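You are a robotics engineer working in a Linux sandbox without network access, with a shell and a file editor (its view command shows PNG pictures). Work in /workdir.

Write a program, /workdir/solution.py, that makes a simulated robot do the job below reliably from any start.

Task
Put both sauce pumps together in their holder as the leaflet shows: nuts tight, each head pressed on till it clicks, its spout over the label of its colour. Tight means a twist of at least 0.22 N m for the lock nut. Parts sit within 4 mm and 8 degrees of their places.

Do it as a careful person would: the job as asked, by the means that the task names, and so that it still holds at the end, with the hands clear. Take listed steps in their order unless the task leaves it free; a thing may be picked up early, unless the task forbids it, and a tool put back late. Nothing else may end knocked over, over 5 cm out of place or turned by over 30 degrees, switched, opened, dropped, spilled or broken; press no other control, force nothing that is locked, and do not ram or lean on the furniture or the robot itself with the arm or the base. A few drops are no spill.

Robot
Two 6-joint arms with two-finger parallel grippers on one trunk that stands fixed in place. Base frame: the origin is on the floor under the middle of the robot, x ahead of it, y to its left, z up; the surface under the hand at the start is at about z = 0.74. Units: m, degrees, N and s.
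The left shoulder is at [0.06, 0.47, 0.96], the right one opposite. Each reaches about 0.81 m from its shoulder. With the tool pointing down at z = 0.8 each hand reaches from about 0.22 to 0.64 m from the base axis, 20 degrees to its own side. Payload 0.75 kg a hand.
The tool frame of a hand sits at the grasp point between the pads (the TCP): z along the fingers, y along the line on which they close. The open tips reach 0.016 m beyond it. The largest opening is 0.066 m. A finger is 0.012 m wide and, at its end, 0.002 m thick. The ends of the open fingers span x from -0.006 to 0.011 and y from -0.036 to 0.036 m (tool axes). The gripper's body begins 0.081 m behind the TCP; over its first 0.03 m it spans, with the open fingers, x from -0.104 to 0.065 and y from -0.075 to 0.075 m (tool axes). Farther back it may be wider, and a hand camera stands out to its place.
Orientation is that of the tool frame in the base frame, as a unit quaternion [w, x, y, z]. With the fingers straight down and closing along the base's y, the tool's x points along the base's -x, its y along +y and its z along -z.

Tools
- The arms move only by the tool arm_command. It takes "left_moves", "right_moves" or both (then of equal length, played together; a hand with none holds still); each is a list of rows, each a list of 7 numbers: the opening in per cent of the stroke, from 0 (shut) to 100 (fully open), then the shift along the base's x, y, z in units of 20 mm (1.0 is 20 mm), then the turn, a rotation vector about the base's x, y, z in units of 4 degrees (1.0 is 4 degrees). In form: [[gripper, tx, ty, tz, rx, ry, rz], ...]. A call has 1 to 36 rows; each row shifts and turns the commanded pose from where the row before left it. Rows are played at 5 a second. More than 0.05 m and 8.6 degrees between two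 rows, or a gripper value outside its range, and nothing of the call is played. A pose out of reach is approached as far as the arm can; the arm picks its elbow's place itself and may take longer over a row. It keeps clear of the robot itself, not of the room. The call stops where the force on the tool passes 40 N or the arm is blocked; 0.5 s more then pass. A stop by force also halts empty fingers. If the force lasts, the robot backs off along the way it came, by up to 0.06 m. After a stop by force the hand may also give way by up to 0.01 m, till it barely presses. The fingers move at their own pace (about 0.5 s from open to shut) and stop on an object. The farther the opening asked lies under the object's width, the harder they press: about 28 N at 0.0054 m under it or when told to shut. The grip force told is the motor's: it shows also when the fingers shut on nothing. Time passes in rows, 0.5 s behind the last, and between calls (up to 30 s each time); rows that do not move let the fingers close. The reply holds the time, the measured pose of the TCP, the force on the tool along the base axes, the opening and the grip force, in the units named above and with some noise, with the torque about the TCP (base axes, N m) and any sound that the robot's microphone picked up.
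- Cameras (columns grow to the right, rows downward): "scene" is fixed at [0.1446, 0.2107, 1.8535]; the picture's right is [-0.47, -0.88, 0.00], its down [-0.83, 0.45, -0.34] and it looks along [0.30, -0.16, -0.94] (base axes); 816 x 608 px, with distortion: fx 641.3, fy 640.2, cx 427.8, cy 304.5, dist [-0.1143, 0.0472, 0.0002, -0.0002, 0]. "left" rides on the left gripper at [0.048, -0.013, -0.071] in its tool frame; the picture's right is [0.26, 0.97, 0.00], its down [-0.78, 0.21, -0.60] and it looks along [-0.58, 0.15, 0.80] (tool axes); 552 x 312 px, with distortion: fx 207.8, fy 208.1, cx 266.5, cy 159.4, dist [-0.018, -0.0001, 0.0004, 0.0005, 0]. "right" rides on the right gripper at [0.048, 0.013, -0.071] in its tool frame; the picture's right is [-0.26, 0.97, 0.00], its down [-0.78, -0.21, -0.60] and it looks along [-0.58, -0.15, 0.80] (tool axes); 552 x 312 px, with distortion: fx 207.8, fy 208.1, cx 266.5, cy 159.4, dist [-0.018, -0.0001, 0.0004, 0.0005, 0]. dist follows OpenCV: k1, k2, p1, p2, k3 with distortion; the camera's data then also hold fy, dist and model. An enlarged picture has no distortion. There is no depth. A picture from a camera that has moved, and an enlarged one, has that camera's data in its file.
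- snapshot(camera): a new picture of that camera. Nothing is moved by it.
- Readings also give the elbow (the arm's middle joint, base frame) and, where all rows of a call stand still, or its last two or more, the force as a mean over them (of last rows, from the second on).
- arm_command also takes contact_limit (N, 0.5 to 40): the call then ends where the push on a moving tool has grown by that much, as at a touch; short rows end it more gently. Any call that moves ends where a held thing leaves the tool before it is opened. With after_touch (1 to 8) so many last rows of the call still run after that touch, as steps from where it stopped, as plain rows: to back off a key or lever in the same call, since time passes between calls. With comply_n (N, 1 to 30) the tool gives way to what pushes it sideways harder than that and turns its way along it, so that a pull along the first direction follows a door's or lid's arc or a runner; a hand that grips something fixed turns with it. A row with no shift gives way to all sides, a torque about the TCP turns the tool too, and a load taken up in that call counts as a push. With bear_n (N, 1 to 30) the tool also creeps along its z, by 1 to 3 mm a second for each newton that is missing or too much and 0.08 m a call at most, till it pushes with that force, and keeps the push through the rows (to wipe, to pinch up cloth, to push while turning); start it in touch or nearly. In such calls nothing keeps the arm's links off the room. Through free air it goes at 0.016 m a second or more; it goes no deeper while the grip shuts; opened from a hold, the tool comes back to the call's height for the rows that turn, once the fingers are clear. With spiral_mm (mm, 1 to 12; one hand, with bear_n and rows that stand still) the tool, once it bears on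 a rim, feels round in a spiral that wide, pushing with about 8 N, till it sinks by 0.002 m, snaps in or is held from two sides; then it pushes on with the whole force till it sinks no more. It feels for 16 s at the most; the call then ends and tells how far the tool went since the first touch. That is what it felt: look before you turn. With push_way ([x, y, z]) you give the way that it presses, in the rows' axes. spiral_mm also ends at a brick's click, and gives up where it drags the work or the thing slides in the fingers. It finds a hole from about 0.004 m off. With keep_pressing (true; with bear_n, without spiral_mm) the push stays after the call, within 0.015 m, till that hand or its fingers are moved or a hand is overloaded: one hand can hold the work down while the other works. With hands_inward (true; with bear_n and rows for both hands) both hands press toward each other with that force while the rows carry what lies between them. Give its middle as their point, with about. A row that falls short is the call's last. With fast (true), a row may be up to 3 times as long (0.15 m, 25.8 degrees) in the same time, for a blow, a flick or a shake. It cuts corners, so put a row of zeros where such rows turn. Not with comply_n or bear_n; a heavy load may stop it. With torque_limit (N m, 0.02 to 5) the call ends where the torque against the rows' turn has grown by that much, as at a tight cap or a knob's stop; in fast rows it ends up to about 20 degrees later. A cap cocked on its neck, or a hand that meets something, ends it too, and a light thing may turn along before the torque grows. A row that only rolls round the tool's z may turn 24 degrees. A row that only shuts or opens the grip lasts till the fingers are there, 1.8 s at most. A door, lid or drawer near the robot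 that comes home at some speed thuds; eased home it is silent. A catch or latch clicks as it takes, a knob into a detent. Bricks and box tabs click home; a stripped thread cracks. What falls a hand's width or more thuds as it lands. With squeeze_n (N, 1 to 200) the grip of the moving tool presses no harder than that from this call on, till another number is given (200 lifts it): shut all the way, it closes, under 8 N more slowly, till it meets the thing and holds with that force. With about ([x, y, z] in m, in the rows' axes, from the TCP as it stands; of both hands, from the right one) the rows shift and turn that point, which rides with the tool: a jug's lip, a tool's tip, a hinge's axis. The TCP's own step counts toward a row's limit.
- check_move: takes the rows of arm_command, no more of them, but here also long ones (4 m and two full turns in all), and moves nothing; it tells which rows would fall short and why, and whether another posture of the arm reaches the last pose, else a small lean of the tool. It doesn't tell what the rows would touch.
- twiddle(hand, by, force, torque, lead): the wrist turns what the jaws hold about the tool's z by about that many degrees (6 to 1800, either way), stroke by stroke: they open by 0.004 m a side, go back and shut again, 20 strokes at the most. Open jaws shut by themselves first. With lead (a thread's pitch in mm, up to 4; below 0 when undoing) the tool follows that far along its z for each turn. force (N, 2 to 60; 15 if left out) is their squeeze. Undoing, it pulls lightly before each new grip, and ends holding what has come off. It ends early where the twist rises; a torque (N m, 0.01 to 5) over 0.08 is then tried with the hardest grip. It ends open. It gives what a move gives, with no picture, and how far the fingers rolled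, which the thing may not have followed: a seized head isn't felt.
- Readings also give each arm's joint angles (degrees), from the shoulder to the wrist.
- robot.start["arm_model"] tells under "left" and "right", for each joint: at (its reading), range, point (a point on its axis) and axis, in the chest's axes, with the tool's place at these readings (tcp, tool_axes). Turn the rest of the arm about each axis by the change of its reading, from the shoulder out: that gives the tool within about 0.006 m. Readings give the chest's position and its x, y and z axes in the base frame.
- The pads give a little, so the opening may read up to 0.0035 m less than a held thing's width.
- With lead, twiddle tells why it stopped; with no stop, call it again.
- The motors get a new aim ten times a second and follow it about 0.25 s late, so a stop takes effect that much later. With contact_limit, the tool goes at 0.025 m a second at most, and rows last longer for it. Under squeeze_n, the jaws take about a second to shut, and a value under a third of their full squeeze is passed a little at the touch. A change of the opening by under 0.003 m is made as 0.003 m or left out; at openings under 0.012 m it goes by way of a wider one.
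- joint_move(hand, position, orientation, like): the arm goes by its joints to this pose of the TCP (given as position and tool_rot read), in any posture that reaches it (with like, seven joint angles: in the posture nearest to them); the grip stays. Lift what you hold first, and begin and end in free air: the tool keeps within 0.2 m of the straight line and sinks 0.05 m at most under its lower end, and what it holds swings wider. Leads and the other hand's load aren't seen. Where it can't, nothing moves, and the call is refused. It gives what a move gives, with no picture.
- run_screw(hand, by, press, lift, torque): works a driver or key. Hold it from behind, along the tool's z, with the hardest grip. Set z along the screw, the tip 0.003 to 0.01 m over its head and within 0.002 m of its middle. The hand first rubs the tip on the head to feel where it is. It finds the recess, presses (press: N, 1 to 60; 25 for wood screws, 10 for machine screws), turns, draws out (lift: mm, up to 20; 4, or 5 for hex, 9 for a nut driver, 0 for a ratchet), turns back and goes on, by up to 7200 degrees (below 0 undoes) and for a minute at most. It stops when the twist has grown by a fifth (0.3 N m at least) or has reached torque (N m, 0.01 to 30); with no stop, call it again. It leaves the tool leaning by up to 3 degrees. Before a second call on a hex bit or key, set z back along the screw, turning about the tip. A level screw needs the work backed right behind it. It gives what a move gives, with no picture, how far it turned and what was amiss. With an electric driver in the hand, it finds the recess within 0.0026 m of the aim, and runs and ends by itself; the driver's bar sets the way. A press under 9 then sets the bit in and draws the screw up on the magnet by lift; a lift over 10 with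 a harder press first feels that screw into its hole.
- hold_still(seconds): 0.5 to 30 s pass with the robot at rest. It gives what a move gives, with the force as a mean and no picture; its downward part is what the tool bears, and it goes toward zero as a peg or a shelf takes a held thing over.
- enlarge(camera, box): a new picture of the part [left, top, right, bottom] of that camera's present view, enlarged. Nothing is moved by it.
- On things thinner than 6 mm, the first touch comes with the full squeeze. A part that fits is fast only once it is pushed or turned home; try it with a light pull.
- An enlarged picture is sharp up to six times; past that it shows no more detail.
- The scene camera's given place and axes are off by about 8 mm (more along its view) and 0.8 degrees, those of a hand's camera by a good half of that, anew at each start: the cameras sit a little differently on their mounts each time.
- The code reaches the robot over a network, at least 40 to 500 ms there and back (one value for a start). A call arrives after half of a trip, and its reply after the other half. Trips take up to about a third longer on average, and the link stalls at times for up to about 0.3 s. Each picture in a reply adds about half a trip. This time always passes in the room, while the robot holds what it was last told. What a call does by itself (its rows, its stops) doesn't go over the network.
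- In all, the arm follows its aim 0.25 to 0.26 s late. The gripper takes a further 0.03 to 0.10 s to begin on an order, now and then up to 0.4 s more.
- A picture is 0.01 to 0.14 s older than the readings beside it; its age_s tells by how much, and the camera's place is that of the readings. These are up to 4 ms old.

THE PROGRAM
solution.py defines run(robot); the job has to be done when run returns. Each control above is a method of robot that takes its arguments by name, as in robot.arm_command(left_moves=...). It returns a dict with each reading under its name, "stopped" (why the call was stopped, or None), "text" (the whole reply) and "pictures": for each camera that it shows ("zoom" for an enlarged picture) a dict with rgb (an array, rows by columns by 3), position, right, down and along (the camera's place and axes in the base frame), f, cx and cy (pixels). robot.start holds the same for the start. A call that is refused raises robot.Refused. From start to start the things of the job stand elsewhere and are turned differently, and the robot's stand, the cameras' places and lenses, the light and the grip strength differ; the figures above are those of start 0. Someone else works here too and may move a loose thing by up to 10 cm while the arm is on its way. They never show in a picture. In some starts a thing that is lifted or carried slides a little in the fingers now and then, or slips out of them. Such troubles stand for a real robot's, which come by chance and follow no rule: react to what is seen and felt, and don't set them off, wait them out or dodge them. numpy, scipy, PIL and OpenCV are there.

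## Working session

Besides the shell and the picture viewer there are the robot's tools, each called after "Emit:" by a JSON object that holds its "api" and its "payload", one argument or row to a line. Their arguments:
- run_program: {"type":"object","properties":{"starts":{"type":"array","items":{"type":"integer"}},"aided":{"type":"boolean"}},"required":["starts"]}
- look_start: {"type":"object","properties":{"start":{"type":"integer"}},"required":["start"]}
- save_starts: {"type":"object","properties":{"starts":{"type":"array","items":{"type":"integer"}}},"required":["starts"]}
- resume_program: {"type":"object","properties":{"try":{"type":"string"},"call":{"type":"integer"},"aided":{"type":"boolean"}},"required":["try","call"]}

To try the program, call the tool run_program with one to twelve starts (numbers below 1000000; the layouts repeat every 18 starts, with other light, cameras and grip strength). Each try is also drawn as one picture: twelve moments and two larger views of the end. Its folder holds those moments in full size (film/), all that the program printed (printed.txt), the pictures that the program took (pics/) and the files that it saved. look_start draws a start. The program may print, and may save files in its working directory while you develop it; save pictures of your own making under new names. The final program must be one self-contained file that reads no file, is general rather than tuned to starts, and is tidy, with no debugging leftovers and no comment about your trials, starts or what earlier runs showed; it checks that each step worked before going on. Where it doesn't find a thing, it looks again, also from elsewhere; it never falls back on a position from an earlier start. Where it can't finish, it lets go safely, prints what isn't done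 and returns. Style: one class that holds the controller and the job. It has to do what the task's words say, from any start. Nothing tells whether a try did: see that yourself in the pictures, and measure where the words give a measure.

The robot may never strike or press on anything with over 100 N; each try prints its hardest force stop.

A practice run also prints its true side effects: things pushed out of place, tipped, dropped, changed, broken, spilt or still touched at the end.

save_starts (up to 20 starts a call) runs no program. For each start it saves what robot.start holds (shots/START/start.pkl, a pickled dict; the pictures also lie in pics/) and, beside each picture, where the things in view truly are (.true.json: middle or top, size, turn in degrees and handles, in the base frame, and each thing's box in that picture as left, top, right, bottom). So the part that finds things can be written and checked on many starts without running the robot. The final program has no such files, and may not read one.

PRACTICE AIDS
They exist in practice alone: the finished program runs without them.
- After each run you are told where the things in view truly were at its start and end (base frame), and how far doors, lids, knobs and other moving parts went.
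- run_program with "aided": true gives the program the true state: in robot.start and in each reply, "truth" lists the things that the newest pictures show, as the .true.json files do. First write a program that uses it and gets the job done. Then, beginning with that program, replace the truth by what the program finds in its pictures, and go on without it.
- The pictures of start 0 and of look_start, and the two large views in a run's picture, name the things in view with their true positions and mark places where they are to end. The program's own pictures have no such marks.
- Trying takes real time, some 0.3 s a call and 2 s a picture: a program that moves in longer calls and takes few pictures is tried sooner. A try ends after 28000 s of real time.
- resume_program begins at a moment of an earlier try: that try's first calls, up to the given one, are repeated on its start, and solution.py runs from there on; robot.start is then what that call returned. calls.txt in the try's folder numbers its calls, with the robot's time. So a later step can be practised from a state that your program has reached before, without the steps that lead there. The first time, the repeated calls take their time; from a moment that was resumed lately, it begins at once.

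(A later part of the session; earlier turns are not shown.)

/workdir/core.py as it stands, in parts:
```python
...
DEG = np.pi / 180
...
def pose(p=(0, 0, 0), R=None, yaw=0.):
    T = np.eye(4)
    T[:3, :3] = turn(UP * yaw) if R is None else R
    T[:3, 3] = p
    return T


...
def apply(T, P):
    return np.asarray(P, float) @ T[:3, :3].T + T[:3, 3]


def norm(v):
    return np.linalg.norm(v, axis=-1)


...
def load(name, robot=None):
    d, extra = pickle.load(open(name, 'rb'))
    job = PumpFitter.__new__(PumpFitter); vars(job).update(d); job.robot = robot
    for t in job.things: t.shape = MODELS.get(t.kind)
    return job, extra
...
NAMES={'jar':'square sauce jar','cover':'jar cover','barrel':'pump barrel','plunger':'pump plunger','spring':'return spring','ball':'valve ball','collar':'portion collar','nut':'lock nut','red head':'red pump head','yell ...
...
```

```bash
cd /workdir && sed -n 331,620p src/e2_job.py; cat src/dev.py src/x.py src/pb.py src/f_run.py
```

```text
        def upright():
            return self.joints_for(arm, goal(-self.offset(head, pump)[1]), arm.q)
        for force in PRESSES:
            self.bear(arm, upright() + trim, -force * UP, apply(self.where(head), UP * HEAD.height))
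            trim = trim + .8 * (upright() - arm.q)
            clicked = 'snap' in self.sounds or 'click' in self.sounds
            log('   press', force, self.reply[arm.name + '_force'], self.reply[arm.name + '_wrist_torque'], gap(self.tool(arm), goal(0)) * S, trim / DEG, arm.width)
            aside, depth = self.offset(head, pump)
            if clicked or self.stop or aside > .007 or force > 12 and depth < .003:
                break
        self.bear(arm, upright(), np.zeros(3), self.tool(arm)[:3, 3])
        self.loosen(head, (.001, .002, 2 * DEG, 1 * DEG))
        self.jostle(pump)
        seen = self.look_at_joint(self.other(arm), head, pump)[1]
        log('  pressed', clicked, seen, np.array(self.offset(head, pump)) * 1000)
        if not (clicked or seen and self.offset(head, pump)[1] > HEAD.mouth - HEAD.rest - .002):
            raise RuntimeError(f'the {head.kind} did not click')

    def put_in_place(self, part, pump, T):
        """Note that the part, last seen at T, has come to rest in the pump."""
        way = WAYS[part.kind]
        bed = self.member(way.bed, pump)
        yaw = bearing((inv(self.where(bed)) @ T)[:, 0]) if 'head' in part.kind else 0.
        part.home = pose((pump.x * (part.kind == 'jar'), 0, way.rest), yaw=yaw)
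        self.suppose(part, self.where(bed) @ part.home, way.play, bed)
        pump.parts[part.kind] = part

    def take_back(self, part, pump, lost):
        """Note that the part is not in its place after all."""
        del pump.parts[part.kind]
        self.suppose(part, self.where(part), (.002, .001, 1 * DEG, 2 * DEG))
        part.home, part.lost = None, lost

    def let_go(self, arm, part, pump):
        """Open the fingers, draw back and see that the part has come to rest in its place."""
        T, helper = self.where(part), self.other(arm)
        arm.load = None
        self.set_grip(arm, WAYS[part.kind].gape)
        self.suppose(part, T, STILL)
        self.rise(arm, .045)
        if part.kind == 'spring':
            part.shape = spring_model(part.phase)
        if part.kind in ('ball', 'spring') and all(self.look_at_joint(eye, part, pump, STILL)[1] for eye in (helper, arm)):
            raise RuntimeError(f'the {part.kind} did not drop into the barrel')
        self.put_in_place(part, pump, T)
        if part.kind not in ('ball', 'spring') and 'head' not in part.kind:
            self.jostle(pump)
            seen = any([self.look_at_joint(eye, part, pump, STUCK)[1] for eye in (helper, arm)])
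            if not seen:
                self.watch(helper, T[:3, 3], facing(self.tool(arm)) + 40 * DEG)
                seen = self.look_at_joint(helper, part, pump, STUCK)[1]
            miss = gap(part.T, part.home)
            log('  seated', seen, miss * S)
            if not seen or norm(miss[:2]) > .005 or abs(miss[2]) > .0035 or norm(miss[3:5]) > 4 * DEG:
                self.take_back(part, pump, not seen)
                raise RuntimeError(f'the {part.kind} did not come to rest in its place')

    def back_off(self, arm, pump):
        if arm.load is not None:
            self.lift_clear(arm, pump)
        else:
            self.set_grip(arm, max(arm.opening, min(arm.width + .02, .066)))
            self.rise(arm, .04)

    def fit_part(self, kind, pump):
        """Take a part of that kind and set it in, trying again after whatever goes wrong."""
        arm, trouble = self.arm_for(kind), None
        for attempt in range(6):
            try:
                if trouble:
                    self.back_off(arm, pump)
                if arm.load is None:
                    parts = [part for part in self.parts[kind] if part.home is None]
                    if not any([not part.lost or self.find_again(part) for part in parts]):
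                        break
                    if norm(gap(self.tool(self.other(arm)), self.holder.T)[:2]) < .17:
                        self.park(self.other(arm))
                    parts = [part for part in parts if not part.lost]
                    parts = [part for part in parts if self.over_seat(part, pump)] or parts
                    self.pick(arm, *self.choose_hold(arm, parts, pump, attempt), pump)
                part = arm.load
                goal = self.bring(arm, part, pump, attempt)
                self.line_up(arm, part, pump, goal)
                self.enter(arm, part, pump, goal)
                if 'head' in kind:
                    self.press_on(arm, part, pump, goal)
                self.let_go(arm, part, pump)
                return
            except RuntimeError as error:
                trouble = error
                log('TROUBLE', error)
        raise trouble or RuntimeError(f'the {kind} was not found again')

    # ------------------------------------------------------------ turning nuts and heads

    def grasp_in_place(self, part, yaw, tilt):
        return pose(self.where(part)[:3, 3]) @ self.grasp(part.kind, yaw, tilt)

    def turning_ranges(self, part, pump):
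        """For each arm and tilt, the unbroken ranges of yaws through which the hand can turn the part."""
        way, ranges = WAYS[part.kind], []
        others = self.bodies([self.holder, *pump.parts.values()])
        for arm, tilt in product(self.arms, np.array([25, 30, 35, 40]) * DEG):
            def free(yaw):
                G = self.grasp_in_place(part, yaw, tilt)
                return stretch(arm, G) < REACH - .006 and self.room(arm, G, way.gape, others) > .012
            for usable, yaws in groupby(self.radial(arm, self.where(part)[:3, 3]) + np.arange(-55, 56, 5) * DEG, free):
                if usable:
                    ranges.append((arm, tilt, list(yaws)))
        if not ranges:
            raise RuntimeError(f'the {part.kind} is out of reach')
        return ranges

    def reach_round(self, arm, part, pump, yaw, tilt):
        """Bring the open fingers down round a part that is in place."""
        def goal(height=0.):
            return self.within_reach(arm, raised(self.grasp_in_place(part, yaw, tilt), height))
        if norm(gap(self.tool(self.other(arm)), goal())[:2]) < .3:
            self.park(self.other(arm))
        arm.opening = WAYS[part.kind].gape
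        self.travel(arm, goal(.045))
        self.jostle(pump)
        if not self.look(arm, [pump.parts['cover'], part])[1]:
            raise RuntimeError(f'the {part.kind} could not be seen')
        self.glide(arm, goal(.02), goal(.006))
        self.settle_at(arm, goal, .0012, .0025)

    def swing(self, arm, part, yaw, tilt, sink=0., pace=8 * DEG, **options):
        """Turn the hand round the part to that yaw. Gives how far it has turned."""
        first, path = facing(self.tool(arm)), [arm.q]
        angle = wrap(yaw - first)
        for s in eased(3 + int(1.5 * abs(angle) / pace)):
            path.append(self.joints_for(arm, raised(self.grasp_in_place(part, first + s * angle, tilt), -sink), path[-1]))
        self.follow(arm, path[1:], **options)
        return wrap(facing(self.tool(arm)) - first)

    def screw(self, arm, nut, yaw, tilt, pace):
        """Turn the gripped nut till the hand is at that yaw, and note how far that has sunk it."""
        turned = -self.swing(arm, nut, yaw, tilt, .001, pace, trust=0)
        nut.home = pose(UP * max(nut.T[2, 3] - PITCH * turned / (2 * np.pi), NUT_SEAT))
        nut.T = raised(nut.T, nut.home[2, 3] - nut.T[2, 3])
        return turned

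    def twist_home(self, arm, nut, last, tilt):
        """Turn the gripped nut in short steps toward the yaw last, till it bears the twist. Gives the twists felt."""
        twists = [0.]
        while wrap(facing(self.tool(arm)) - last) > 0 and not self.stop and len(twists) < 20:
            turned = self.screw(arm, nut, facing(self.tool(arm)) - 8 * DEG, tilt, 8 * DEG)
            twists.append(self.twist[arm.name])
            log('   twist', '%.1f' % (turned / DEG), self.reply[arm.name + '_wrist_torque'], self.reply[arm.name + '_force'], arm.lag / DEG, arm.width, truth_of(self, nut))
            if min(twists[-2:]) > TWIST or sum(twist > TWIST / 2 for twist in twists) > 5:
                break
        return np.array(twists)

    def tighten(self, pump):
        """Run the nut down in long, light strokes, then twist it home with the full grip."""
        nut, gape = pump.parts['nut'], WAYS['nut'].gape
        arm, tilt, yaws = best((yaws[0] - yaws[-1] + tilt - .4 * (arm is self.right), (arm, tilt, yaws))
                               for arm, tilt, yaws in self.turning_ranges(nut, pump))
        log('  tighten', arm.name, tilt / DEG, yaws[0] / DEG, yaws[-1] / DEG)
        self.reach_round(arm, nut, pump, yaws[-1], tilt)
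        twists = np.zeros(2)
        for stroke in range(5 + int(1400 * DEG / max(yaws[-1] - yaws[0], 20 * DEG))):
            free = (nut.T[2, 3] - NUT_SEAT) / PITCH * 2 * np.pi - 20 * DEG
            final = free < 20 * DEG
            first = (yaws[-1] + 2 * yaws[len(yaws) // 2]) / 3 if final else yaws[-1]
            self.swing(arm, nut, first, tilt, trust=.5)
            if final:
                self.settle_at(arm, lambda: self.grasp_in_place(nut, first, tilt), .001, .002)
                self.set_grip(arm, 0, squeeze_n=200)
                twists = np.r_[twists, self.twist_home(arm, nut, yaws[0], tilt)]
                self.bear(arm, arm.q, np.zeros(3), nut.T[:3, 3])
            else:
                self.set_grip(arm, .048)
                turned = self.screw(arm, nut, max(yaws[0], first - free), tilt, 8 * DEG)
                log('   stroke', stroke, '%.0f of %.0f' % (turned / DEG, free / DEG), arm.width, self.reply[arm.name + '_wrist_torque'], truth_of(self, nut))
            self.set_grip(arm, gape)
            if stroke % 3 == 2 or free < 250 * DEG:
                self.jostle(pump)
                self.look(arm, [pump.parts['cover'], nut], slack=STUCK)
            tight = twists[-2:].min() > TWIST or (twists > .85 * TWIST).sum() > 7
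            if tight and nut.T[2, 3] < NUT_SEAT + .002:
                nut.home = pose(UP * NUT_SEAT)
                self.rise(arm, .08)
                return
        raise RuntimeError('the nut would not come tight')

    def aim_spout(self, pump, arm):
        """Have the arm look at the head, and turn it till its spout is over the label."""
        head = pump.parts[pump.colour + ' head']
        for _ in range(7):
            self.jostle(pump)
            self.loosen(head, (0, 0, 0, 3 * DEG))
            if not self.look(arm, [pump.parts['nut'], head], slack=(.002, .002, 2 * DEG, 20 * DEG))[1]:
                raise RuntimeError(f'the {head.kind} could not be seen')
            spout = bearing(self.where(head)[:, 0])
            error = wrap(bearing(self.holder.T[:, 0]) + SPOUT_WAY - spout)
            log('  spout error %.1f' % (error / DEG), truth_of(self, head))
            if abs(error) < 3 * DEG:
                return
            options = []
            for hand, tilt, yaws in self.turning_ranges(head, pump):
                for first, angle in product(yaws, (error, error - np.sign(error) * 2 * np.pi)):
                    last, askew = np.clip(first + angle, yaws[0], yaws[-1]), abs(wrap(first - spout, np.pi))
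                    if askew < SPOUT_ASIDE and abs(last - first) > DEG:
                        rest = abs(first + angle - last)
                        cost = min(20 * rest, 1) + rest + .3 * (askew + tilt + (hand is not arm))
                        options.append((cost, (hand, tilt, first, last)))
            if not options:
                break
            arm, tilt, first, last = best(options)
            log('  turn head', arm.name, tilt / DEG, first / DEG, last / DEG)
            self.reach_round(arm, head, pump, first, tilt)
            self.set_grip(arm, 0, squeeze_n=15)
            turned = self.swing(arm, head, facing(self.tool(arm)) + last - first, tilt, pace=6 * DEG, trust=0, torque_limit=.3)
            self.set_grip(arm, WAYS[head.kind].gape)
            head.T = head.T @ pose(yaw=turned)
            self.rise(arm, .04)
        raise RuntimeError(f'the spout of the {head.kind} could not be turned over its label')

    # ------------------------------------------------------------ the job

    def repeat(self, step, pump):
        """Do a step on a pump, trying again after a look at the holder if it goes wrong."""
        for tries_left in (2, 1, 0):
            try:
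                return step(pump)
            except RuntimeError as error:
                log('TROUBLE', error)
                if not tries_left:
                    raise
                for arm in self.arms:
                    self.back_off(arm, pump)
                self.check_holder(self.arms[tries_left % 2])

    def check_spout(self, pump):
        point = self.where(pump.parts[pump.colour + ' head'])[:3, 3]
        arm = best((norm(point - arm.points[1]), arm) for arm in self.arms)
        self.park(self.other(arm))
        self.watch(arm, point, bearing(self.holder.T[:, 0]), (45, 55), .18)
        self.look(arm, [self.holder])
        self.aim_spout(pump, arm)

    def assemble(self):
        self.draw_holder_near(self.find_all())
        mark(self, 'found')
        for step in STEPS:
            shoulder = self.arm_for(step).points[1]
            for pump in sorted(self.pumps, key=lambda pump: -norm(apply(self.holder.T, (pump.x, 0, 0)) - shoulder)):
                self.fit_part(pump.colour + ' head' if step == 'head' else step, pump)
                if step == 'nut':
                    self.repeat(self.tighten, pump)
                if step == 'head':
                    self.repeat(self.check_spout, pump)
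                self.done.append((step, pump.colour))
                mark(self, step + '_' + pump.colour)
        self.push_holder_back()
        for pump in self.pumps:
            self.repeat(self.check_spout, pump)
        if norm(self.way_home()) > .05:
            raise RuntimeError('the holder could not be pushed back to its place')

    def clear_hands(self):
        """Put down what is held where it was taken, and move both hands away."""
        for arm in self.arms:
            try:
                part = arm.load
                if part is not None:
                    self.rise(arm, .06)
                    self.travel(arm, raised(arm.taken_at, .04))
                    self.approach(arm, arm.taken_at, .03, trust=0)
                    arm.load = None
                    self.suppose(part, self.where(part), NUDGE)
                self.set_grip(arm, max(arm.opening, min(arm.width + .02, .066)))
                self.rise(arm, .04)
                self.park(arm)
            except (RuntimeError, self.robot.Refused) as error:
                print(f'The {arm.name} hand could not be cleared: {error}.')

    def work(self):
        try:
            self.assemble()
            print('Both pumps are put together.')
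        except (RuntimeError, self.robot.Refused) as error:
            left = [f'{step} of the {colour} pump' for step in STEPS for colour in ('red', 'yellow')
                    if (step, colour) not in self.done]
            print(f'Stopped because {error}. Not done: {", ".join(left) or "the last checks"}.')
        finally:
            self.clear_hands()


import pickle, resource, os, time, sys, traceback
np.set_printoptions(precision=2, suppress=True, linewidth=200)
class Counter:
    def __init__(s, robot):
        s._r = robot; s.n = 0; s.start = robot.start; s.Refused = robot.Refused; s.truth = robot.start.get('truth')
    def __getattr__(s, k):
        f = getattr(s._r, k)
        def g(**kw):
            s.n += 1
            r = f(**kw)
            if r.get('truth') is not None: s.truth = r['truth']
            if k != 'enlarge':
                with open('calls.pkl', 'ab') as out:
                    pickle.dump((s.n, k, kw, {a: b for a, b in r.items() if a not in ('pictures', 'truth', 'arm_model')}, [x.name for x in traceback.extract_stack()[-8:-1]]), out)
            return r
        return g
def slim(view):
    return Record(**{k: v for k, v in vars(view).items() if k not in ('image', 'maps')})
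def fat(view):
    view.image = view.rgb.astype(np.float32); view.maps = {}; return view
LOG = None
def log(*a):
    global LOG
    if LOG is None: LOG = open('log.txt', 'a')
    print(*a, file=LOG, flush=True)
def dump(job, name, **extra):
    d = {k: v for k, v in vars(job).items() if k not in ('robot', 'view')}
    d['reply'] = {k: v for k, v in job.reply.items() if k != 'pictures'}
    shapes = [t.shape for t in job.things]
    for t in job.things: t.shape = None
    pickle.dump((d, extra), open(name, 'wb'))
    for t, x in zip(job.things, shapes): t.shape = x
def load(name, robot=None):
    d, extra = pickle.load(open(name, 'rb'))
    job = PumpFitter.__new__(PumpFitter); vars(job).update(d); job.robot = robot
    for t in job.things: t.shape = MODELS.get(t.kind)
    return job, extra
def drawn(job, view, things=None, scale=2, flip=True):
    job.place_view(view)
    im = cv2.resize(view.rgb, None, fx=scale, fy=scale, interpolation=cv2.INTER_CUBIC)
    for t in ([t for t in job.things if not t.lost] if things is None else things):
        P, D = edges(t.shape, job.where(t), view.T[:3, 3], job.bodies([t]))
        if not len(P): continue
        uv = project(view, P); n = across(view, P, D); ok = shows(view, uv)
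        for p, m in zip((uv[ok] + .5) * scale - .5, n[ok]):
            d = np.array([-m[1], m[0]]) * 1.2
            cv2.line(im, tuple(np.round((p - d) * 16).astype(int)), tuple(np.round((p + d) * 16).astype(int)), (255, 0, 255), 1, cv2.LINE_AA, 4)
    return im[::-1, ::-1].copy() if flip else im
S = np.array([1e3, 1e3, 1e3, 57.3, 57.3, 57.3])
def save(job, view):
    os.makedirs('o', exist_ok=True)
    cv2.imwrite('o/%03d.jpg' % job.robot.n, drawn(job, view, scale=1.5)[:, :, ::-1], [1, 92])
    v = slim(view); v.blind = np.packbits(v.blind)
    dump(job, 'o/%03d.pkl' % job.robot.n, view=v)
def shot(name):
    job, e = load(name); v = e['view']; v.blind = np.unpackbits(v.blind)[:v.size.prod()].reshape(v.size[::-1])
    return job, job.place_view(fat(v))
def begin(robot, ckpt):
    if ckpt is None:
        return PumpFitter(Counter(robot))
    job, e = load('/workdir/runs/' + ckpt, Counter(robot)); job.robot.n = e['n']
    return job
def mark(job, name):
    dump(job, name + '.pkl', n=job.robot.n); log('== mark', name, 'call', job.robot.n, 't %.0f' % job.reply['t'], time.strftime('%H:%M:%S'), 'cpu %.0f' % time.process_time(), 'rss', resource.getrusage(0).ru_maxrss // 1024)
def truth(job, *names):
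    for t in job.robot.truth or []:
        if not names or any(n in t['name'] for n in names): log('   truth', t['name'], t['centre'], t['yaw'], t['tilt'], t['foot_top_z'])
NAMES={'jar':'square sauce jar','cover':'jar cover','barrel':'pump barrel','plunger':'pump plunger','spring':'return spring','ball':'valve ball','collar':'portion collar','nut':'lock nut','red head':'red pump head','yellow head':'yellow pump head','holder':'sauce pump holder'}
MIDDLE={'jar':(0,0,.055),'cover':(0,0,.0155),'barrel':(0,0,.063),'plunger':(0,0,.05),'spring':(0,0,.03),'ball':(0,0,.008),'collar':(0,0,.007),'nut':(0,0,.0125),'red head':(.0345,0,.014),'yellow head':(.0345,0,.014),'holder':(0,-.027,.0475)}
def truth_of(job, thing, truth=None):
    tr = [x for x in (truth or getattr(job.robot, 'truth', None) or []) if x['name'] == NAMES.get(thing.kind)]
    if not tr: return ''
    T = job.where(thing); P = apply(T, MIDDLE[thing.kind])
    x = min(tr, key=lambda x: norm(np.array(x['centre']) - P))
    return 'T[%.0f %.0f %.0f y%.0f t%d z%.3f]' % (*((np.array(x['centre']) - P) * 1e3), wrap(x['yaw'] - bearing(T[:, 0]) / DEG, thing.shape.period / DEG) if thing.shape.period else x['yaw'], x['tilt'], x['foot_top_z'][0])
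def log_look(job, arm, thing, before):
    f = job.last_fit
    log('   look', job.robot.n, arm.name[0], thing.kind, '%.2f n%d s%.1f' % (f.support, f.count, f.surprise) if f else 'none', np.round(gap(job.where(thing), before) * S, 1) if f and f.support >= SEEN else '', truth_of(job, thing))
def log_reply(job, reply):
    job.reply = reply
    heard = [l for l in reply.get('text', '').splitlines() if l.startswith('heard')]
    if reply.get('stopped') or heard: log('STOP' if reply.get('stopped') else 'HEARD', getattr(job.robot, 'n', 0), reply.get('stopped'), heard, reply['left_grip_width'], reply['right_grip_width'])
    first = reply.get('text', '').split('\n')[0]
    if not reply.get('stopped') and first and not first.startswith('t:'): log('   text', getattr(job.robot, 'n', 0), first[:200])
def run(robot):
    job = begin(robot, None)
    try:
        job.work()
    except Exception:
        log(traceback.format_exc())
    mark(job, 'end')
def run(robot):
    job = begin(robot, None)
    try:
        views = job.find_all()
        mark(job, 'surveyed')
        job.draw_holder_near(views)
        mark(job, 'found')
        for kind, x in (('red head', -.06), ('yellow head', .06)):
            job.suppose(job.new_thing(kind), job.holder.T @ pose((x, 0, .204), yaw=-np.pi / 2), STILL, job.holder)
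        job.push_holder_back()
        job.clear_hands()
    except Exception:
        log(traceback.format_exc())
    mark(job, 'end')


def run(robot):
    PumpFitter(robot).work()
```

```bash
cd /workdir && cat mock.py | head -80; ls runs | tail -30; grep -h "^drag\|^dragged\|^push back\|^pushed\|  touch" runs/031_*/log.txt runs/032_*/log.txt | head -80
```

```text
# kinematic stand-in for the robot: checks the planning code for slips of the pen, reach and joint ranges
import core, json, glob
from core import *
core.save=lambda *a: None
core.mark=lambda job,name: V and print('==',name,'%.0f'%job.robot.t,'cpu %.0f'%time.process_time())
V='-v' in sys.argv
core.log=(lambda *a: print(*a)) if V else (lambda *a: print('  ',*a) if any(k in str(a[0]) for k in('TROUBLE','drag','push back','touch','tighten','turn head')) else None)
core.log_look=lambda *a: None
core.log_reply=lambda job,r: setattr(job,"reply",r)
LO=np.array([-175,-104,2,-175,-105,-175])*DEG; HI=np.array([175,70,178,175,126,175])*DEG
class Mock:
    Refused=ZeroDivisionError
    def __init__(s,start): s.start=start; s.t=0; s.n=0; s.turned=0; s.far=0; s.near=9; s.bad=set(); s.hands=9
    def bind(s,job):
        s.job=job; s.q={a.name:a.q.copy() for a in job.arms}; s.cmd={a.name:command(a,a.q) for a in job.arms}; s.w={a.name:.066 for a in job.arms}
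    def reply(s,**k):
        r={'t':s.t,'stopped':None,'text':'t: 0'}
        for a in s.job.arms:
            T=chain(a,s.q[a.name])[0]; x,y,z,w=Rotation.from_matrix(T[:3,:3]).as_quat(); j=np.zeros(7); j[JOINTS]=s.q[a.name]/DEG
            r.update({a.name+'_position':T[:3,3],a.name+'_tool_rot':[w,x,y,z],a.name+'_joint angles':j,a.name+'_grip_width':s.w[a.name],a.name+'_force':0,a.name+'_finger_force':0,a.name+'_wrist_torque':[0,0,.5*(s.turned>1085*DEG)]})
        r.update(k); return r
    def arm_command(s,left_moves=None,right_moves=None,torque_limit=None,**k):
        a=s.job.left if left_moves else s.job.right; rows=np.array(left_moves or right_moves); s.n+=1; s.t+=.2*len(rows)+.8
        assert len(rows)<=36 and norm(rows[:,1:4]).max()<=2.5 and norm(rows[:,4:]).max()<=2.15
        fn=[f.name for f in traceback.extract_stack()]; y0=facing(s.cmd[a.name]); out={}
        for r in rows:
            s.cmd[a.name]=about(s.cmd[a.name][:3,3],np.r_[r[1:4]*.02,r[4:]*4*DEG])@s.cmd[a.name]
            q=solve(a,s.cmd[a.name],s.q[a.name])
            if 'bear' in fn: continue
            far=norm(gap(chain(a,q)[0],s.cmd[a.name])); q=q+DROOP*loads(a,q+DROOP*loads(a,q)/STIFFNESS)/STIFFNESS
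            s.q[a.name]=q; T=chain(a,q)[0]; s.far=max(s.far,stretch(a,T))
            if (q<LO).any() or (q>HI).any() or far>1e-3: s.bad.add((fn[-5],fn[-4],a.name,tuple(np.where((q<LO)|(q>HI))[0])))
            if abs(q[4])<s.near: s.near=abs(q[4]); s.nearat=(a.name,fn[-6:-3],np.round(T[:3,3],2))
            s.roll=max(getattr(s,'roll',0),abs(q[3])); s.spin=max(getattr(s,'spin',0),abs(q[5]))
        if 'shove' in fn:
            f=sys._getframe(2); s.q[a.name]=f.f_locals['q']
        b=s.job.other(a); d=min(norm(apply(s.job.tool(a),[0,0,-u])-apply(s.job.tool(b),[0,0,-v])) for u in(0,.1,.2) for v in(0,.1,.2))
        if d<s.hands: s.hands=d; s.handsat=fn[-6:-3]
        g=rows[-1,0]*.00066; P=s.job.tool(a)[:3,3]
        if 'press_on' in fn: out['text']='heard: snap'
        elif 'draw_holder_near' in fn: s.w[a.name]=max(g,.014)
        elif a.load is None or g>s.w[a.name]:
            near=[(norm(apply(s.job.where(t),UP*WAYS[t.kind].height)-P),np.mean(WAYS[t.kind].widths)) for t in s.job.things if t.kind in WAYS]+[(9,0)]
            s.w[a.name]=max(g,min(near)[1] if min(near)[0]<.06 else 0)
            if 'let_go' in fn: out['text']='heard: thud'; s.turned=0
        if 'screw' in fn: s.turned+=wrap(y0-facing(s.cmd[a.name]))
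        return s.reply(**out)
for n in [int(x) for x in sys.argv[1:] if x[0]!='-']:
    start=pickle.load(open('shots/%d/start.pkl'%n,'rb')); rob=Mock(start); job=PumpFitter(rob); rob.bind(job); t0=time.process_time()
    TR={}
    for f in glob.glob('shots/%d/pics/*.true.json'%n):
        d=json.load(open(f)); d=d if isinstance(d,list) else d.get('things',d)
        for t in d: TR.setdefault(t['name'],{})[tuple(t['centre'])]=t
    b=np.array(max(TR['pump barrel'],key=lambda c:c[1]))[:2]-(.535,-.191)
    FIX={'nut':[(.45,-.313),(.45,-.393)],'ball':[(.39,-.191),(.39,-.256)],'collar':[(.315,-.191),(.315,-.256)],'spring':[(.46,-.191),(.46,-.256)],'barrel':[(.535,-.191),(.535,-.256)],'red head':[(.372,-.322)],'yellow head':[(.33,-.45)]}
    def find_all():
        for a in job.arms: job.park(a)
        job.survey(job.arms)
        job.holder=job.new_thing('holder'); h=list(TR[NAMES['holder']].values())[0]
        job.suppose(job.holder,pose([*h['centre'][:2],.74],yaw=h['yaw']*DEG)@pose((0,.027,0)),NUDGE); job.holder.home=job.holder.T; job.parts={}
        for k in SEARCH_ORDER:
            job.parts[k]=[]
            L=[(np.array(c)+b,180 if k=='red head' else n*47) for c in FIX[k]] if k in FIX else [(t['centre'][:2],t['yaw']) for t in TR[NAMES[k]].values()]
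            for c,y in L:
                t=job.new_thing(k); job.suppose(t,pose([*c,.745],yaw=y*DEG),NUDGE); job.parts[k].append(t)
        job.pumps=[Record(x=x,colour=c,parts={}) for x,c in((-.06,'red'),(.06,'yellow'))]
        return []
    def tinted(views,sp,T,shifts=np.zeros((1,3))):
        if sp and sp[0][0]=='blue': return ((shifts[:,1]<-.156+b[1])&(shifts[:,0]>.27+b[0])).astype(float)
        return np.ones(len(shifts))
    core.tinted=tinted; job.find_all=find_all; job.photograph=lambda *a: setattr(rob,'t',rob.t+1.2)
    job.sight=lambda view,thing,*a: 0. if thing.kind in('spring','ball') and thing.on is None and job.over_seat(thing,job.pumps[0])+job.over_seat(thing,job.pumps[1]) else .9
    job.measure=lambda *a: None
    print('layout',n); job.work()
    print('   t %.0f calls %d cpu %.0f stretch %.3f minpitch %.0f hands %.3f'%(rob.t,rob.n,time.process_time()-t0,rob.far,rob.near/DEG,rob.hands),rob.nearat,'roll %.0f spin %.0f'%(rob.roll/DEG,rob.spin/DEG),rob.bad or '')
028_start180
028_start181
028_start183
028_start185
028_start193
029_start180
029_start181
029_start182
029_start184
029_start186
029_start187
029_start189
029_start190
029_start191
029_start192
029_start195
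029_start196
030_start0
031_start181
031_start183
031_start184
031_start191
031_start192
031_start195
031_start197
032_start199
032_start209
032_start210
032_start213
032_start215
drag [-120.   -8.    0.] left [ 0.   27.29 91.28] least 0.012 1.247318626662294
dragged [-115.24  -14.68    0.  ] [-115.81  -10.28    0.14] [-115.78  -10.32    0.11    0.01    0.     -1.54]
push back [115.89  10.68  -0.  ]
  touch left [115.84  -0.47   0.03] [-24.47  74.37  56.85] -33.23228881974795 30.0 2.1984229208899553 0.24373921193754455
pushed [116.74   5.19   0.  ] [ -7.59 -31.84   0.16   0.03   0.02   1.83] T[-5 -4 -1 y-0 t0 z0.740]
push back [ 7.47 31.41 -0.  ]
drag [-32.   0.   0.] left [-114.5    26.69   91.63] least 0.012 0.6533318774530316
dragged [-30.86  -0.96   0.  ] [-30.19  -1.05   0.03] [-30.1   -1.22  -0.01  -0.01   0.     0.02]
push back [30.09  1.22  0.  ]
drag [-48.  -8.   0.] left [-82.29 -54.    91.28] least 0.012 0.7493498564695005
dragged [-47.61 -11.02   0.  ] [-44.73  -9.61   0.07] [-44.36  -9.83   0.09  -0.     0.    -0.33]
push back [44.43  9.8  -0.  ]
  touch left [41.8  -6.68  0.  ] [-135.03  -39.26   56.85] -36.07735848697148 30.0 2.5037345180200368 0.3141736918173012
pushed [39.79 -3.07  0.  ] [ -8.86 -22.4    0.17  -0.     0.01   1.72] T[-3 -1 -1 y0 t0 z0.740]
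push back [ 8.47 22.54 -0.  ]
drag [-120.  -24.    0.] left [ -0.   -27.83  90.83] least 0.012 6.164448436396108
dragged [-18.71  -1.77   0.  ] [-17.17  -0.45   0.04] [-17.3   -0.43  -0.03  -0.    -0.02  -0.4 ]
drag [-104.  -24.    0.] right [ 42.29 -54.    91.28] least 0.012 5.631268050630621
dragged [-104.15  -23.01    0.  ] [-103.87  -27.01    0.02] [-121.84  -27.57   -0.01   -0.     -0.02   -3.32]
push back [121.85  26.76   0.  ]
  touch left [118.72  36.87   0.08] [ 24.71 -80.07  50.88] 29.251748721670303 59.999999999999986 20.937634729126767 18.308553509950812
pushed [118.02  35.01   0.  ] [ -1.33 -20.14   0.01   0.02  -0.2    0.08] T[1 -8 -0 y-1 t0 z0.740]
push back [ 1.33 20.16  0.  ]
drag [-80. -16.   0.] left [-114.5    26.69   91.63] least 0.012 -1.805106834276873
dragged [-81.5  -20.12   0.  ] [-82.04 -14.48   0.05] [-81.92 -14.61   0.03   0.     0.     1.7 ]
push back [81.54 14.44 -0.  ]
  touch right [77.02 27.23 -0.  ] [-135.13   -2.47   56.85] 40.4732600967402 30.0 2.3092182712887848 0.8085731281281034
pushed [ 86.08 -12.34   0.  ] [-17.66   7.35   0.19  -0.03   0.01   4.73] T[-32 -9 -0 y0 t0 z0.740]
push back [16.63 -7.86 -0.  ]
drag [-72. -24.   0.] right [-41.69  54.    91.63] least 0.012 0.9700714755888689
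dragged [-68.4  -23.35   0.  ] [-67.07 -23.97   0.05] [-67.08 -23.78   0.1    0.     0.    -1.62]
push back [67.12 24.17 -0.  ]
  touch right [68.13 20.9   0.03] [-41.17  75.84  55.3 ] 23.05696360792504 40.0 3.626973640486749 1.1626735617388757
pushed [14.27 21.7   0.  ] [-52.39 -24.09   0.2    0.07   0.07  -0.49] T[-10 -7 -1 y-1 t0 z0.740]
push back [52.4  24.21 -0.  ]
  touch right [54.47 17.9  -0.02] [-41.17  75.84  55.3 ] 24.187945964369842 40.0 3.284746029328533 0.6765627813266315
pushed [28.38 23.87  0.  ] [-31.18 -27.58  -0.16   0.     0.02   0.06] T[-5 -6 -0 y-1 t0 z0.740]
push back [31.18 27.57  0.  ]
drag [-64. -72.   0.] right [-62.83 -54.    90.83] least 0.012 1.3805373764422137
dragged [-58.47 -70.99   0.  ] [-53.78 -72.8    0.09] [-53.96 -73.41   0.16   0.01  -0.    -0.7 ]
push back [54.13 73.43 -0.  ]
  touch right [72.35 31.19  0.  ] [-136.57  -60.61   55.3 ] 35.325356064074995 40.0 11.526390105672872 0.341193801199855
pushed [65.82 39.06  0.  ] [ 12.04 -62.07   0.33  -0.07   0.14   2.93] T[-8 -3 -1 y0 t0 z0.740]
push back [-12.75  61.98  -0.  ]
  touch right [14.91  7.58 -0.05] [-134.87  -57.41   56.85] 23.955448683266745 30.0 18.496276307310897 0.5442788786492421
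pushed [ 2.43 22.75  0.  ] [ 16.12 -63.12   0.35  -0.09   0.2    3.27] T[-6 -1 -1 y1 t0 z0.740]
push back [-16.91  63.01  -0.  ]
drag [-120.   -8.    0.] left [ 0.   27.29 91.28] least 0.012 1.9097406459155541
dragged [-120.97  -12.1     0.  ] [-117.49  -11.97    0.05] [-117.44  -12.05   -0.01    0.     -0.01   -1.34]
push back [117.1   13.34  -0.  ]
  touch left [101.36 -33.83   0.12] [311.04  85.16 801.35] -33.45514690343652 35.00000000000003 3.6844147506558853 0.25841285149245863
pushed 0.10940660412228771 [-12.16 -36.32   0.46  -0.01  -0.24   6.8 ] T[-3 3 -1 y0 t0 z0.740]
push back [11.77 34.71 -0.  ]
drag [-120.  -24.    0.] right [ 42.29 -54.    91.28] least 0.012 9.698508929098729
dragged [-115.99  -22.11    0.  ] [-112.57  -25.77    0.  ] [-112.58  -25.68    0.05    0.     -0.01   -4.44]
drag [-72. -16.   0.] left [ 0.   26.69 91.63] least 0.012 5.751276458771265
dragged [-68.95 -17.01   0.  ] [-66.51 -16.42   0.1 ] [-66.18 -16.62   0.08  -0.01   0.     4.6 ]
push back [64.95 18.53 -0.  ]
  touch right [57.97 31.42 -0.04] [297.08  -7.18 802.09] 43.453898823864996 30.0 1.0042845721537803 0.17352879956859016
pushed 0.06779379593277207 [-4.93 13.7   0.3   0.05  0.01  5.59] T[-5 2 -1 y1 t0 z0.740]
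push back [  3.71 -14.31  -0.  ]
drag [-80. -16.   0.] left [ 0.   27.83 90.83] least 0.012 6.3583788881681205
dragged [-6.63  0.27  0.  ] [-5.5   1.49  0.04] [-5.53  1.54 -0.   -0.   -0.01  0.27]
drag [-80. -16.   0.] left [ 0.   27.83 90.83] least 0.012 6.06238737233574
dragged [-5.68  0.26  0.  ] [-5.39  1.33  0.02] [-10.84   2.65   0.04  -0.    -0.01   0.58]
drag [-80. -16.   0.] left [ 0.   27.83 90.83] least 0.012 5.744412207121666
dragged [-13.47  -0.8    0.  ] [-13.21  -0.3    0.02] [-24.08   2.16   0.07  -0.    -0.01   0.61]
drag [-64. -72.   0.] right [-62.83 -54.    90.83] least 0.012 1.3883811183448043
dragged [-58.96 -72.43   0.  ] [-55.12 -74.75   0.13] [-55.22 -75.32   0.24   0.    -0.    -0.64]
push back [57.85 76.48 -0.  ]
  touch right [-6.63 70.41 -0.19] [432.89 -34.44 797.73] -264.62123586530737 54.999999999999986 11.574354763779374 5.954118704687463
pushed -0.0014552906639662012 [-58.74 -73.45   0.39  -0.08  -0.02  -0.24] T[-5 -2 -1 y0 t0 z0.740]
push back [58.8  73.45 -0.  ]
  touch right [-6.9  66.65 -0.12] [432.63 -32.41 796.31] -264.0907316108101 59.999999999999986 11.817760094051312 5.923158286678855
pushed -0.0019486719375054681 [-59.67 -72.63   0.36  -0.08  -0.02  -0.52] T[-4 -1 -1 y0 t0 z0.740]
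push back [59.8  72.64 -0.  ]
  touch right [-6.51 66.1  -0.11] [431.19 -30.62 797.53] -264.3717420686219 54.999999999999986 11.800163065994592 5.906562247219477
pushed -0.0026593184942473383 [-59.44 -71.66   0.32  -0.08  -0.03  -0.35] T[-4 -1 -1 y0 t0 z0.740]
push back [59.53 71.67 -0.  ]
  touch right [-6.59 64.96 -0.11] [431.76 -30.63 796.24] -264.2042916822102 59.999999999999986 11.862549265252248 5.907798225666785
```

```bash
cd /workdir && cat > t1.py <<'EOF'
import json, glob, numpy as np
from core import *
for n in range(18):
    TR={}
    for f in glob.glob('shots/%d/pics/*.true.json'%n):
        d=json.load(open(f)); d=d if isinstance(d,list) else d.get('things',d)
        for t in d: TR.setdefault(t['name'],{})[tuple(t['centre'])]=t
    if not TR: continue
    h=list(TR[NAMES['holder']].values())[0]
    T=pose([*h['centre'][:2],.74],yaw=h['yaw']*DEG)@pose((0,.027,0))
    P=apply(T,[(-.06,0,0),(.06,0,0)])
    print(n, T[:2,3]*1000, h['yaw'], 'L',norm(P[:,:2]-[.06,.47])*1000,'R',norm(P[:,:2]-[.06,-.47])*1000)
EOF
python3 t1.py; grep -n "shove\|STOP\|drag" runs/032_start213/log.txt | head -50
```

```text
0 [395.1   15.35] 85.0 L [611.1 521.3] R [538.46 642.64]
1 [499.18  73.89] 73.0 L [619.21 568.62] R [643.8  755.07]
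2 [397.82  24.85] -6.0 L [519.6  601.48] R [573.14 629.85]
3 [433.02  78.67] 24.0 L [523.54 563.63] R [613.27 715.16]
4 [475.68  83.21] -21.0 L [512.63 623.86] R [677.97 710.78]
5 [479.  16.] -90.0 L [575.15 663.14] R [688.24 597.53]
6 [407.07 -36.31] -167.0 L [638.22 594.55] R [603.69 509.77]
7 [395.99 -27.08] -165.0 L [622.16 583.16] R [604.46 509.87]
8 [427.18   9.11] 107.0 L [645.46 533.92] R [570.85 640.36]
9 [417.5    2.85] -101.0 L [550.27 629.67] R [647.21 539.55]
10 [449.2   16.71] 97.0 L [648.25 548.51] R [582.83 666.51]
11 [528.98  69.94] -88.0 L [577.62 658.43] R [760.18 672.53]
12 [472.02  90.67] 24.0 L [539.07 586.44] R [644.34 748.49]
13 [445.15 -46.18] 84.0 L [689.31 601.34] R [525.5  622.07]
14 [411.02  15.06] 92.0 L [624.35 527.02] R [552.62 647.14]
15 [469.15  64.82] 84.0 L [615.14 540.32] R [622.96 725.26]
16 [391.84  34.27] -26.0 L [494.84 601.91] R [598.95 614.22]
17 [477.18 122.85] 6.0 L [502.71 586.16] R [686.94 765.72]
39:drag [-80. -16.   0.] left [ 0.   27.83 90.83] least 0.012 6.3583788881681205
41:   shove 2.7 [-0.74 -0.09  0.6  -0.03 -0.55 -0.03] [12.2, -5.2, 3.8] [ 2.2  -0.89  0.45 -0.24  0.39  0.19]
42:   shove 3.5 [-0.83 -0.18  0.71 -0.04 -0.61 -0.05] [15.5, -5.1, 1.7] [ 2.72 -0.91  0.51  0.15  0.34  0.18]
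43:   shove 4.3 [-1.64 -0.17  0.45 -0.   -0.59  0.18] [15.2, -1.8, 2.3] [ 3.09 -0.95  0.58  0.35 -0.03  0.06]
44:   shove 5.1 [-1.73 -0.18  0.44  0.   -0.59  0.17] [17.2, -3.4, 1.1] [ 3.63 -0.97  0.66  0.62 -0.09  0.16]
45:   shove 5.8 [-2.76 -0.09  0.22  0.02 -0.32  0.12] [15.1, -0.1, 2.8] [ 4.11 -0.87  0.6   0.52 -0.11  0.53]
46:   shove 6.6 [-2.85 -0.09  0.32  0.04 -0.28  0.12] [19.3, -2.2, 1.5] [ 4.67 -0.89  0.72  0.69 -0.15  0.76]
47:   shove 7.3 [-3.81 -0.21  0.41  0.01 -0.23 -0.05] [17.7, -0.2, 5.3] [ 5.11 -0.75  0.54  1.05 -0.12  0.74]
48:   shove 8.0 [-4.72 -0.22  0.4  -0.05 -0.01  0.05] [18.7, 0.7, 3.9] [ 5.63 -0.71  0.63  0.9  -0.17  1.07]
49:   shove 8.7 [-6.32 -0.54  0.1   0.01  0.15  0.19] [19.4, 3.8, 2.3] [ 6.   -0.74  0.74  0.81 -0.44  1.29]
50:STOP 62 stopped in row 6 (left hand): the arm was blocked; the commanded pose is now the measured one [] 0.0269 0.066
51:   shove 9.5 [-6.63  0.27  0.51  0.01  0.31  0.32] [1.9, -2.0, -3.5] [0. 0. 0. 0. 0. 0.]
54:dragged [-6.63  0.27  0.  ] [-5.5   1.49  0.04] [-5.53  1.54 -0.   -0.   -0.01  0.27]
55:drag [-80. -16.   0.] left [ 0.   27.83 90.83] least 0.012 6.06238737233574
57:   shove 2.7 [-0.63 -0.07  0.46 -0.14 -0.44 -0.03] [12.9, -3.5, 0.5] [ 2.26 -0.85  0.41 -0.35  0.55  0.23]
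58:   shove 3.5 [-1.1  -0.12  0.72 -0.17 -0.74  0.01] [14.9, -2.7, 0.9] [ 2.66 -0.85  0.33  0.52  0.35 -0.35]
59:   shove 4.3 [-1.52 -0.09  0.51 -0.11 -0.65  0.06] [15.9, -3.1, -0.3] [ 3.15 -0.88  0.42  0.63  0.2  -0.15]
60:   shove 5.0 [-2.11 -0.12  0.58 -0.13 -0.47  0.2 ] [16.9, -2.7, 0.9] [ 3.63 -0.85  0.53  0.52  0.03  0.12]
61:   shove 5.8 [-2.63  0.08  0.49 -0.04 -0.42  0.34] [16.9, -1.3, 2.4] [ 4.1  -0.88  0.63  0.62 -0.23  0.28]
62:   shove 6.5 [-3.27 -0.1   0.39 -0.09 -0.28  0.3 ] [16.5, 0.9, 2.6] [ 4.59 -0.84  0.65  0.74 -0.23  0.45]
63:   shove 7.3 [-3.28 -0.1   0.5  -0.07 -0.31  0.33] [18.2, -0.8, 1.0] [ 5.12 -0.87  0.75  1.03 -0.35  0.53]
64:   shove 8.0 [-4.53 -0.16  0.37 -0.02 -0.17  0.46] [16.8, 3.4, 3.8] [ 5.48 -0.82  0.75  1.04 -0.63  0.64]
65:   shove 8.8 [-5.05 -0.14  0.35 -0.1   0.04  0.64] [17.5, 5.1, 4.8] [ 6.04 -0.84  0.94  0.86 -0.72  0.97]
66:   shove 9.6 [-5.57 -0.28  0.37 -0.09  0.12  0.59] [19.3, 2.9, 5.2] [ 6.53 -0.81  0.97  1.03 -0.76  1.17]
67:STOP 93 stopped in row 4 (left hand): the arm was blocked; the commanded pose is now the measured one [] 0.0269 0.066
68:   shove 10.4 [-5.68  0.26  0.46 -0.09  0.24  0.54] [2.5, -1.8, -4.4] [0. 0. 0. 0. 0. 0.]
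71:dragged [-5.68  0.26  0.  ] [-5.39  1.33  0.02] [-10.84   2.65   0.04  -0.    -0.01   0.58]
72:drag [-80. -16.   0.] left [ 0.   27.83 90.83] least 0.012 5.744412207121666
74:   shove 2.7 [-1.05 -0.19  0.59 -0.02 -0.67  0.02] [12.2, -4.4, 2.1] [ 2.13 -0.88  0.36 -0.01  0.3  -0.12]
75:   shove 3.5 [-1.16 -0.28  0.6  -0.   -0.68  0.04] [15.1, -5.4, -1.9] [ 2.67 -0.93  0.51  0.25  0.22  0.01]
76:   shove 4.3 [-1.68 -0.19  0.6   0.03 -0.64  0.17] [16.4, -4.9, 0.7] [ 3.1  -0.92  0.55  0.4  -0.03  0.04]
77:   shove 5.0 [-2.86 -0.23  0.3   0.09 -0.57  0.08] [18.6, -4.5, 1.5] [ 3.52 -0.87  0.45  0.68 -0.09  0.11]
78:   shove 5.7 [-3.16 -0.21  0.31  0.1  -0.52  0.06] [16.7, -3.0, -0.4] [ 4.08 -0.89  0.55  0.86 -0.11  0.33]
79:   shove 6.5 [-3.68 -0.2   0.4   0.08 -0.46  0.13] [18.0, -2.6, 0.8] [ 4.54 -0.85  0.57  1.03 -0.26  0.37]
80:   shove 7.2 [-5.3  -0.31  0.27  0.01 -0.05  0.34] [17.5, 1.1, 0.5] [ 4.96 -0.77  0.65  0.53 -0.42  0.83]
81:   shove 7.8 [-6.96 -0.48  0.51  0.12 -0.25  0.16] [19.6, -0.3, 0.8] [ 5.34 -0.71  0.5   1.21 -0.51  0.64]
82:   shove 8.6 [-7.35 -0.59  0.49  0.12 -0.18  0.15] [20.1, -1.0, 1.8] [ 5.92 -0.75  0.66  1.33 -0.49  0.94]
83:   shove 9.3 [-9.29 -0.7   0.28  0.06  0.25  0.35] [19.9, 3.0, 2.7] [ 6.31 -0.65  0.69  0.82 -0.67  1.37]
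84:   shove 9.9 [-11.85  -1.28   0.38   0.17   0.28   0.41] [19.5, 5.0, 4.4] [ 6.6  -0.64  0.76  0.88 -0.96  1.51]
85:STOP 125 stopped in row 5 (left hand): the arm was blocked; the commanded pose is now the measured one [] 0.0269 0.066
86:   shove 10.5 [-13.47  -0.8    0.38   0.05   0.48   0.35] [1.2, -0.9, -3.2] [0. 0. 0. 0. 0. 0.]
89:dragged [-13.47  -0.8    0.  ] [-13.21  -0.3    0.02] [-24.08   2.16   0.07  -0.    -0.01   0.61]
```

```bash
cd /workdir && for d in runs/0{2,3}*_*; do n=$(grep -c "left the tool" $d/log.txt 2>/dev/null); m=$(grep -c "== mark" $d/log.txt 2>/dev/null); [ "${m:-0}" -gt 5 ] && echo "$d marks $m left $n $(grep "TROUBLE" $d/log.txt | cut -c9-50 | sort | uniq -c | tr -s ' ' | tr '\n' ';')"; done; grep -h "left the tool" runs/0*/log.txt | cut -c1-220
```

```text
runs/022_start0 marks 6 left 1 
runs/023_start0 marks 6 left 0 
runs/027_start180 marks 18 left 0  1 the barrel caught on the cover; 1 the cover caught on the jar; 1 the jar is not where it was; 1 the spring caught on the barrel; 1 the yellow head caught on the plunger; 3 the yellow head did not click;
runs/027_start181 marks 13 left 0  2 the barrel caught on the cover; 1 the jar is not where it was; 1 the plunger did not come to rest in its pl; 5 the plunger is out of reach; 4 the spring caught on the barrel;
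runs/027_start183 marks 6 left 0  6 the barrel caught on the cover; 1 the cover is not where it was;
runs/027_start185 marks 6 left 0  6 the barrel caught on the cover; 1 the jar caught on the holder;
runs/027_start188 marks 11 left 0  6 the right arm was stopped on its way;
runs/027_start193 marks 18 left 10  1 the cover caught on the jar; 1 the nut caught on the plunger; 1 the spring caught on the barrel; 3 the yellow head did not click;
runs/027_start194 marks 18 left 1  1 the jar is not where it was; 3 the yellow head did not click;
runs/027_start197 marks 12 left 0  1 the barrel caught on the cover; 1 the jar is not where it was; 5 the plunger caught on the barrel; 1 the plunger did not come to rest in its pl; 3 the spring caught on the barrel; 2 the spring or the barrel under it could no;
runs/029_start180 marks 11 left 0  2 the fingers missed the spring; 1 the jar is not where it was; 1 the spring did not drop into the barrel; 1 the spring is not where it was;
runs/029_start181 marks 20 left 0  1 the nut caught on the plunger; 1 the nut is not where it was; 1 the red head caught on the plunger; 2 the yellow head caught on the plunger;
runs/029_start182 marks 8 left 0  6 the fingers missed the ball;
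runs/029_start184 marks 10 left 0  1 the cover caught on the jar; 3 the fingers missed the spring; 1 the jar is not where it was; 2 the spring did not drop into the barrel; 1 the spring is not where it was;
runs/029_start186 marks 10 left 0  2 the fingers missed the spring; 3 the spring did not drop into the barrel; 1 the spring is not where it was;
runs/029_start187 marks 8 left 0  2 the cover caught on the jar; 6 the fingers missed the ball; 1 the jar is not where it was;
runs/029_start189 marks 10 left 0  1 the cover is not where it was; 5 the fingers missed the spring; 1 the spring did not drop into the barrel;
runs/029_start190 marks 20 left 0  2 the nut is not where it was; 1 the spring caught on the barrel;
runs/029_start191 marks 20 left 0  1 the nut is not where it was;
runs/029_start192 marks 18 left 0  1 the cover caught on the jar; 2 the nut is not where it was; 6 the yellow head caught on the plunger;
runs/029_start195 marks 20 left 0 
runs/029_start196 marks 20 left 0 
runs/032_start199 marks 20 left 0  1 the collar caught on the plunger;
runs/032_start209 marks 19 left 1  1 the jar is not where it was; 3 the yellow head could not be seen; 2 the yellow head is not where it was; 1 the yellow head slipped out of the fingers;
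runs/032_start210 marks 20 left 0  1 the plunger caught on the barrel;
runs/032_start213 marks 10 left 0  6 the spring caught on the barrel;
runs/032_start215 marks 20 left 0 
STOP stopped in row 4 (right hand): the held thing left the tool; the commanded pose is now the measured one t: 671.3
STOP 450 stopped in row 25 (left hand): the held thing left the tool; the commanded pose is now the measured one [] 0.0461 0.0659
STOP 456 stopped in row 24 (left hand): the held thing left the tool; the commanded pose is now the measured one [] 0.0475 0.0659
STOP 464 stopped in row 29 (left hand): the held thing left the tool; the commanded pose is now the measured one [] 0.0 0.0659
STOP 471 stopped in row 29 (left hand): the held thing left the tool; the commanded pose is now the measured one [] 0.0 0.0659
STOP 485 stopped in row 14 (left hand): the held thing left the tool; the commanded pose is now the measured one [] 0.0 0.0659
STOP 492 stopped in row 28 (left hand): the held thing left the tool; the commanded pose is now the measured one [] 0.0 0.0659
STOP 499 stopped in row 29 (left hand): the held thing left the tool; the commanded pose is now the measured one [] 0.0 0.0659
STOP 507 stopped in row 32 (left hand): the held thing left the tool; the commanded pose is now the measured one [] 0.0 0.0659
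STOP 514 stopped in row 29 (left hand): the held thing left the tool; the commanded pose is now the measured one [] 0.0 0.0659
STOP 521 stopped in row 29 (left hand): the held thing left the tool; the commanded pose is now the measured one [] 0.0 0.0659
STOP 620 stopped in row 16 (right hand): the held thing left the tool; the commanded pose is now the measured one [] 0.066 0.0465
STOP 742 stopped in row 9 (right hand): the held thing left the tool; the commanded pose is now the measured one ['heard: thud'] 0.0659 0.0
```

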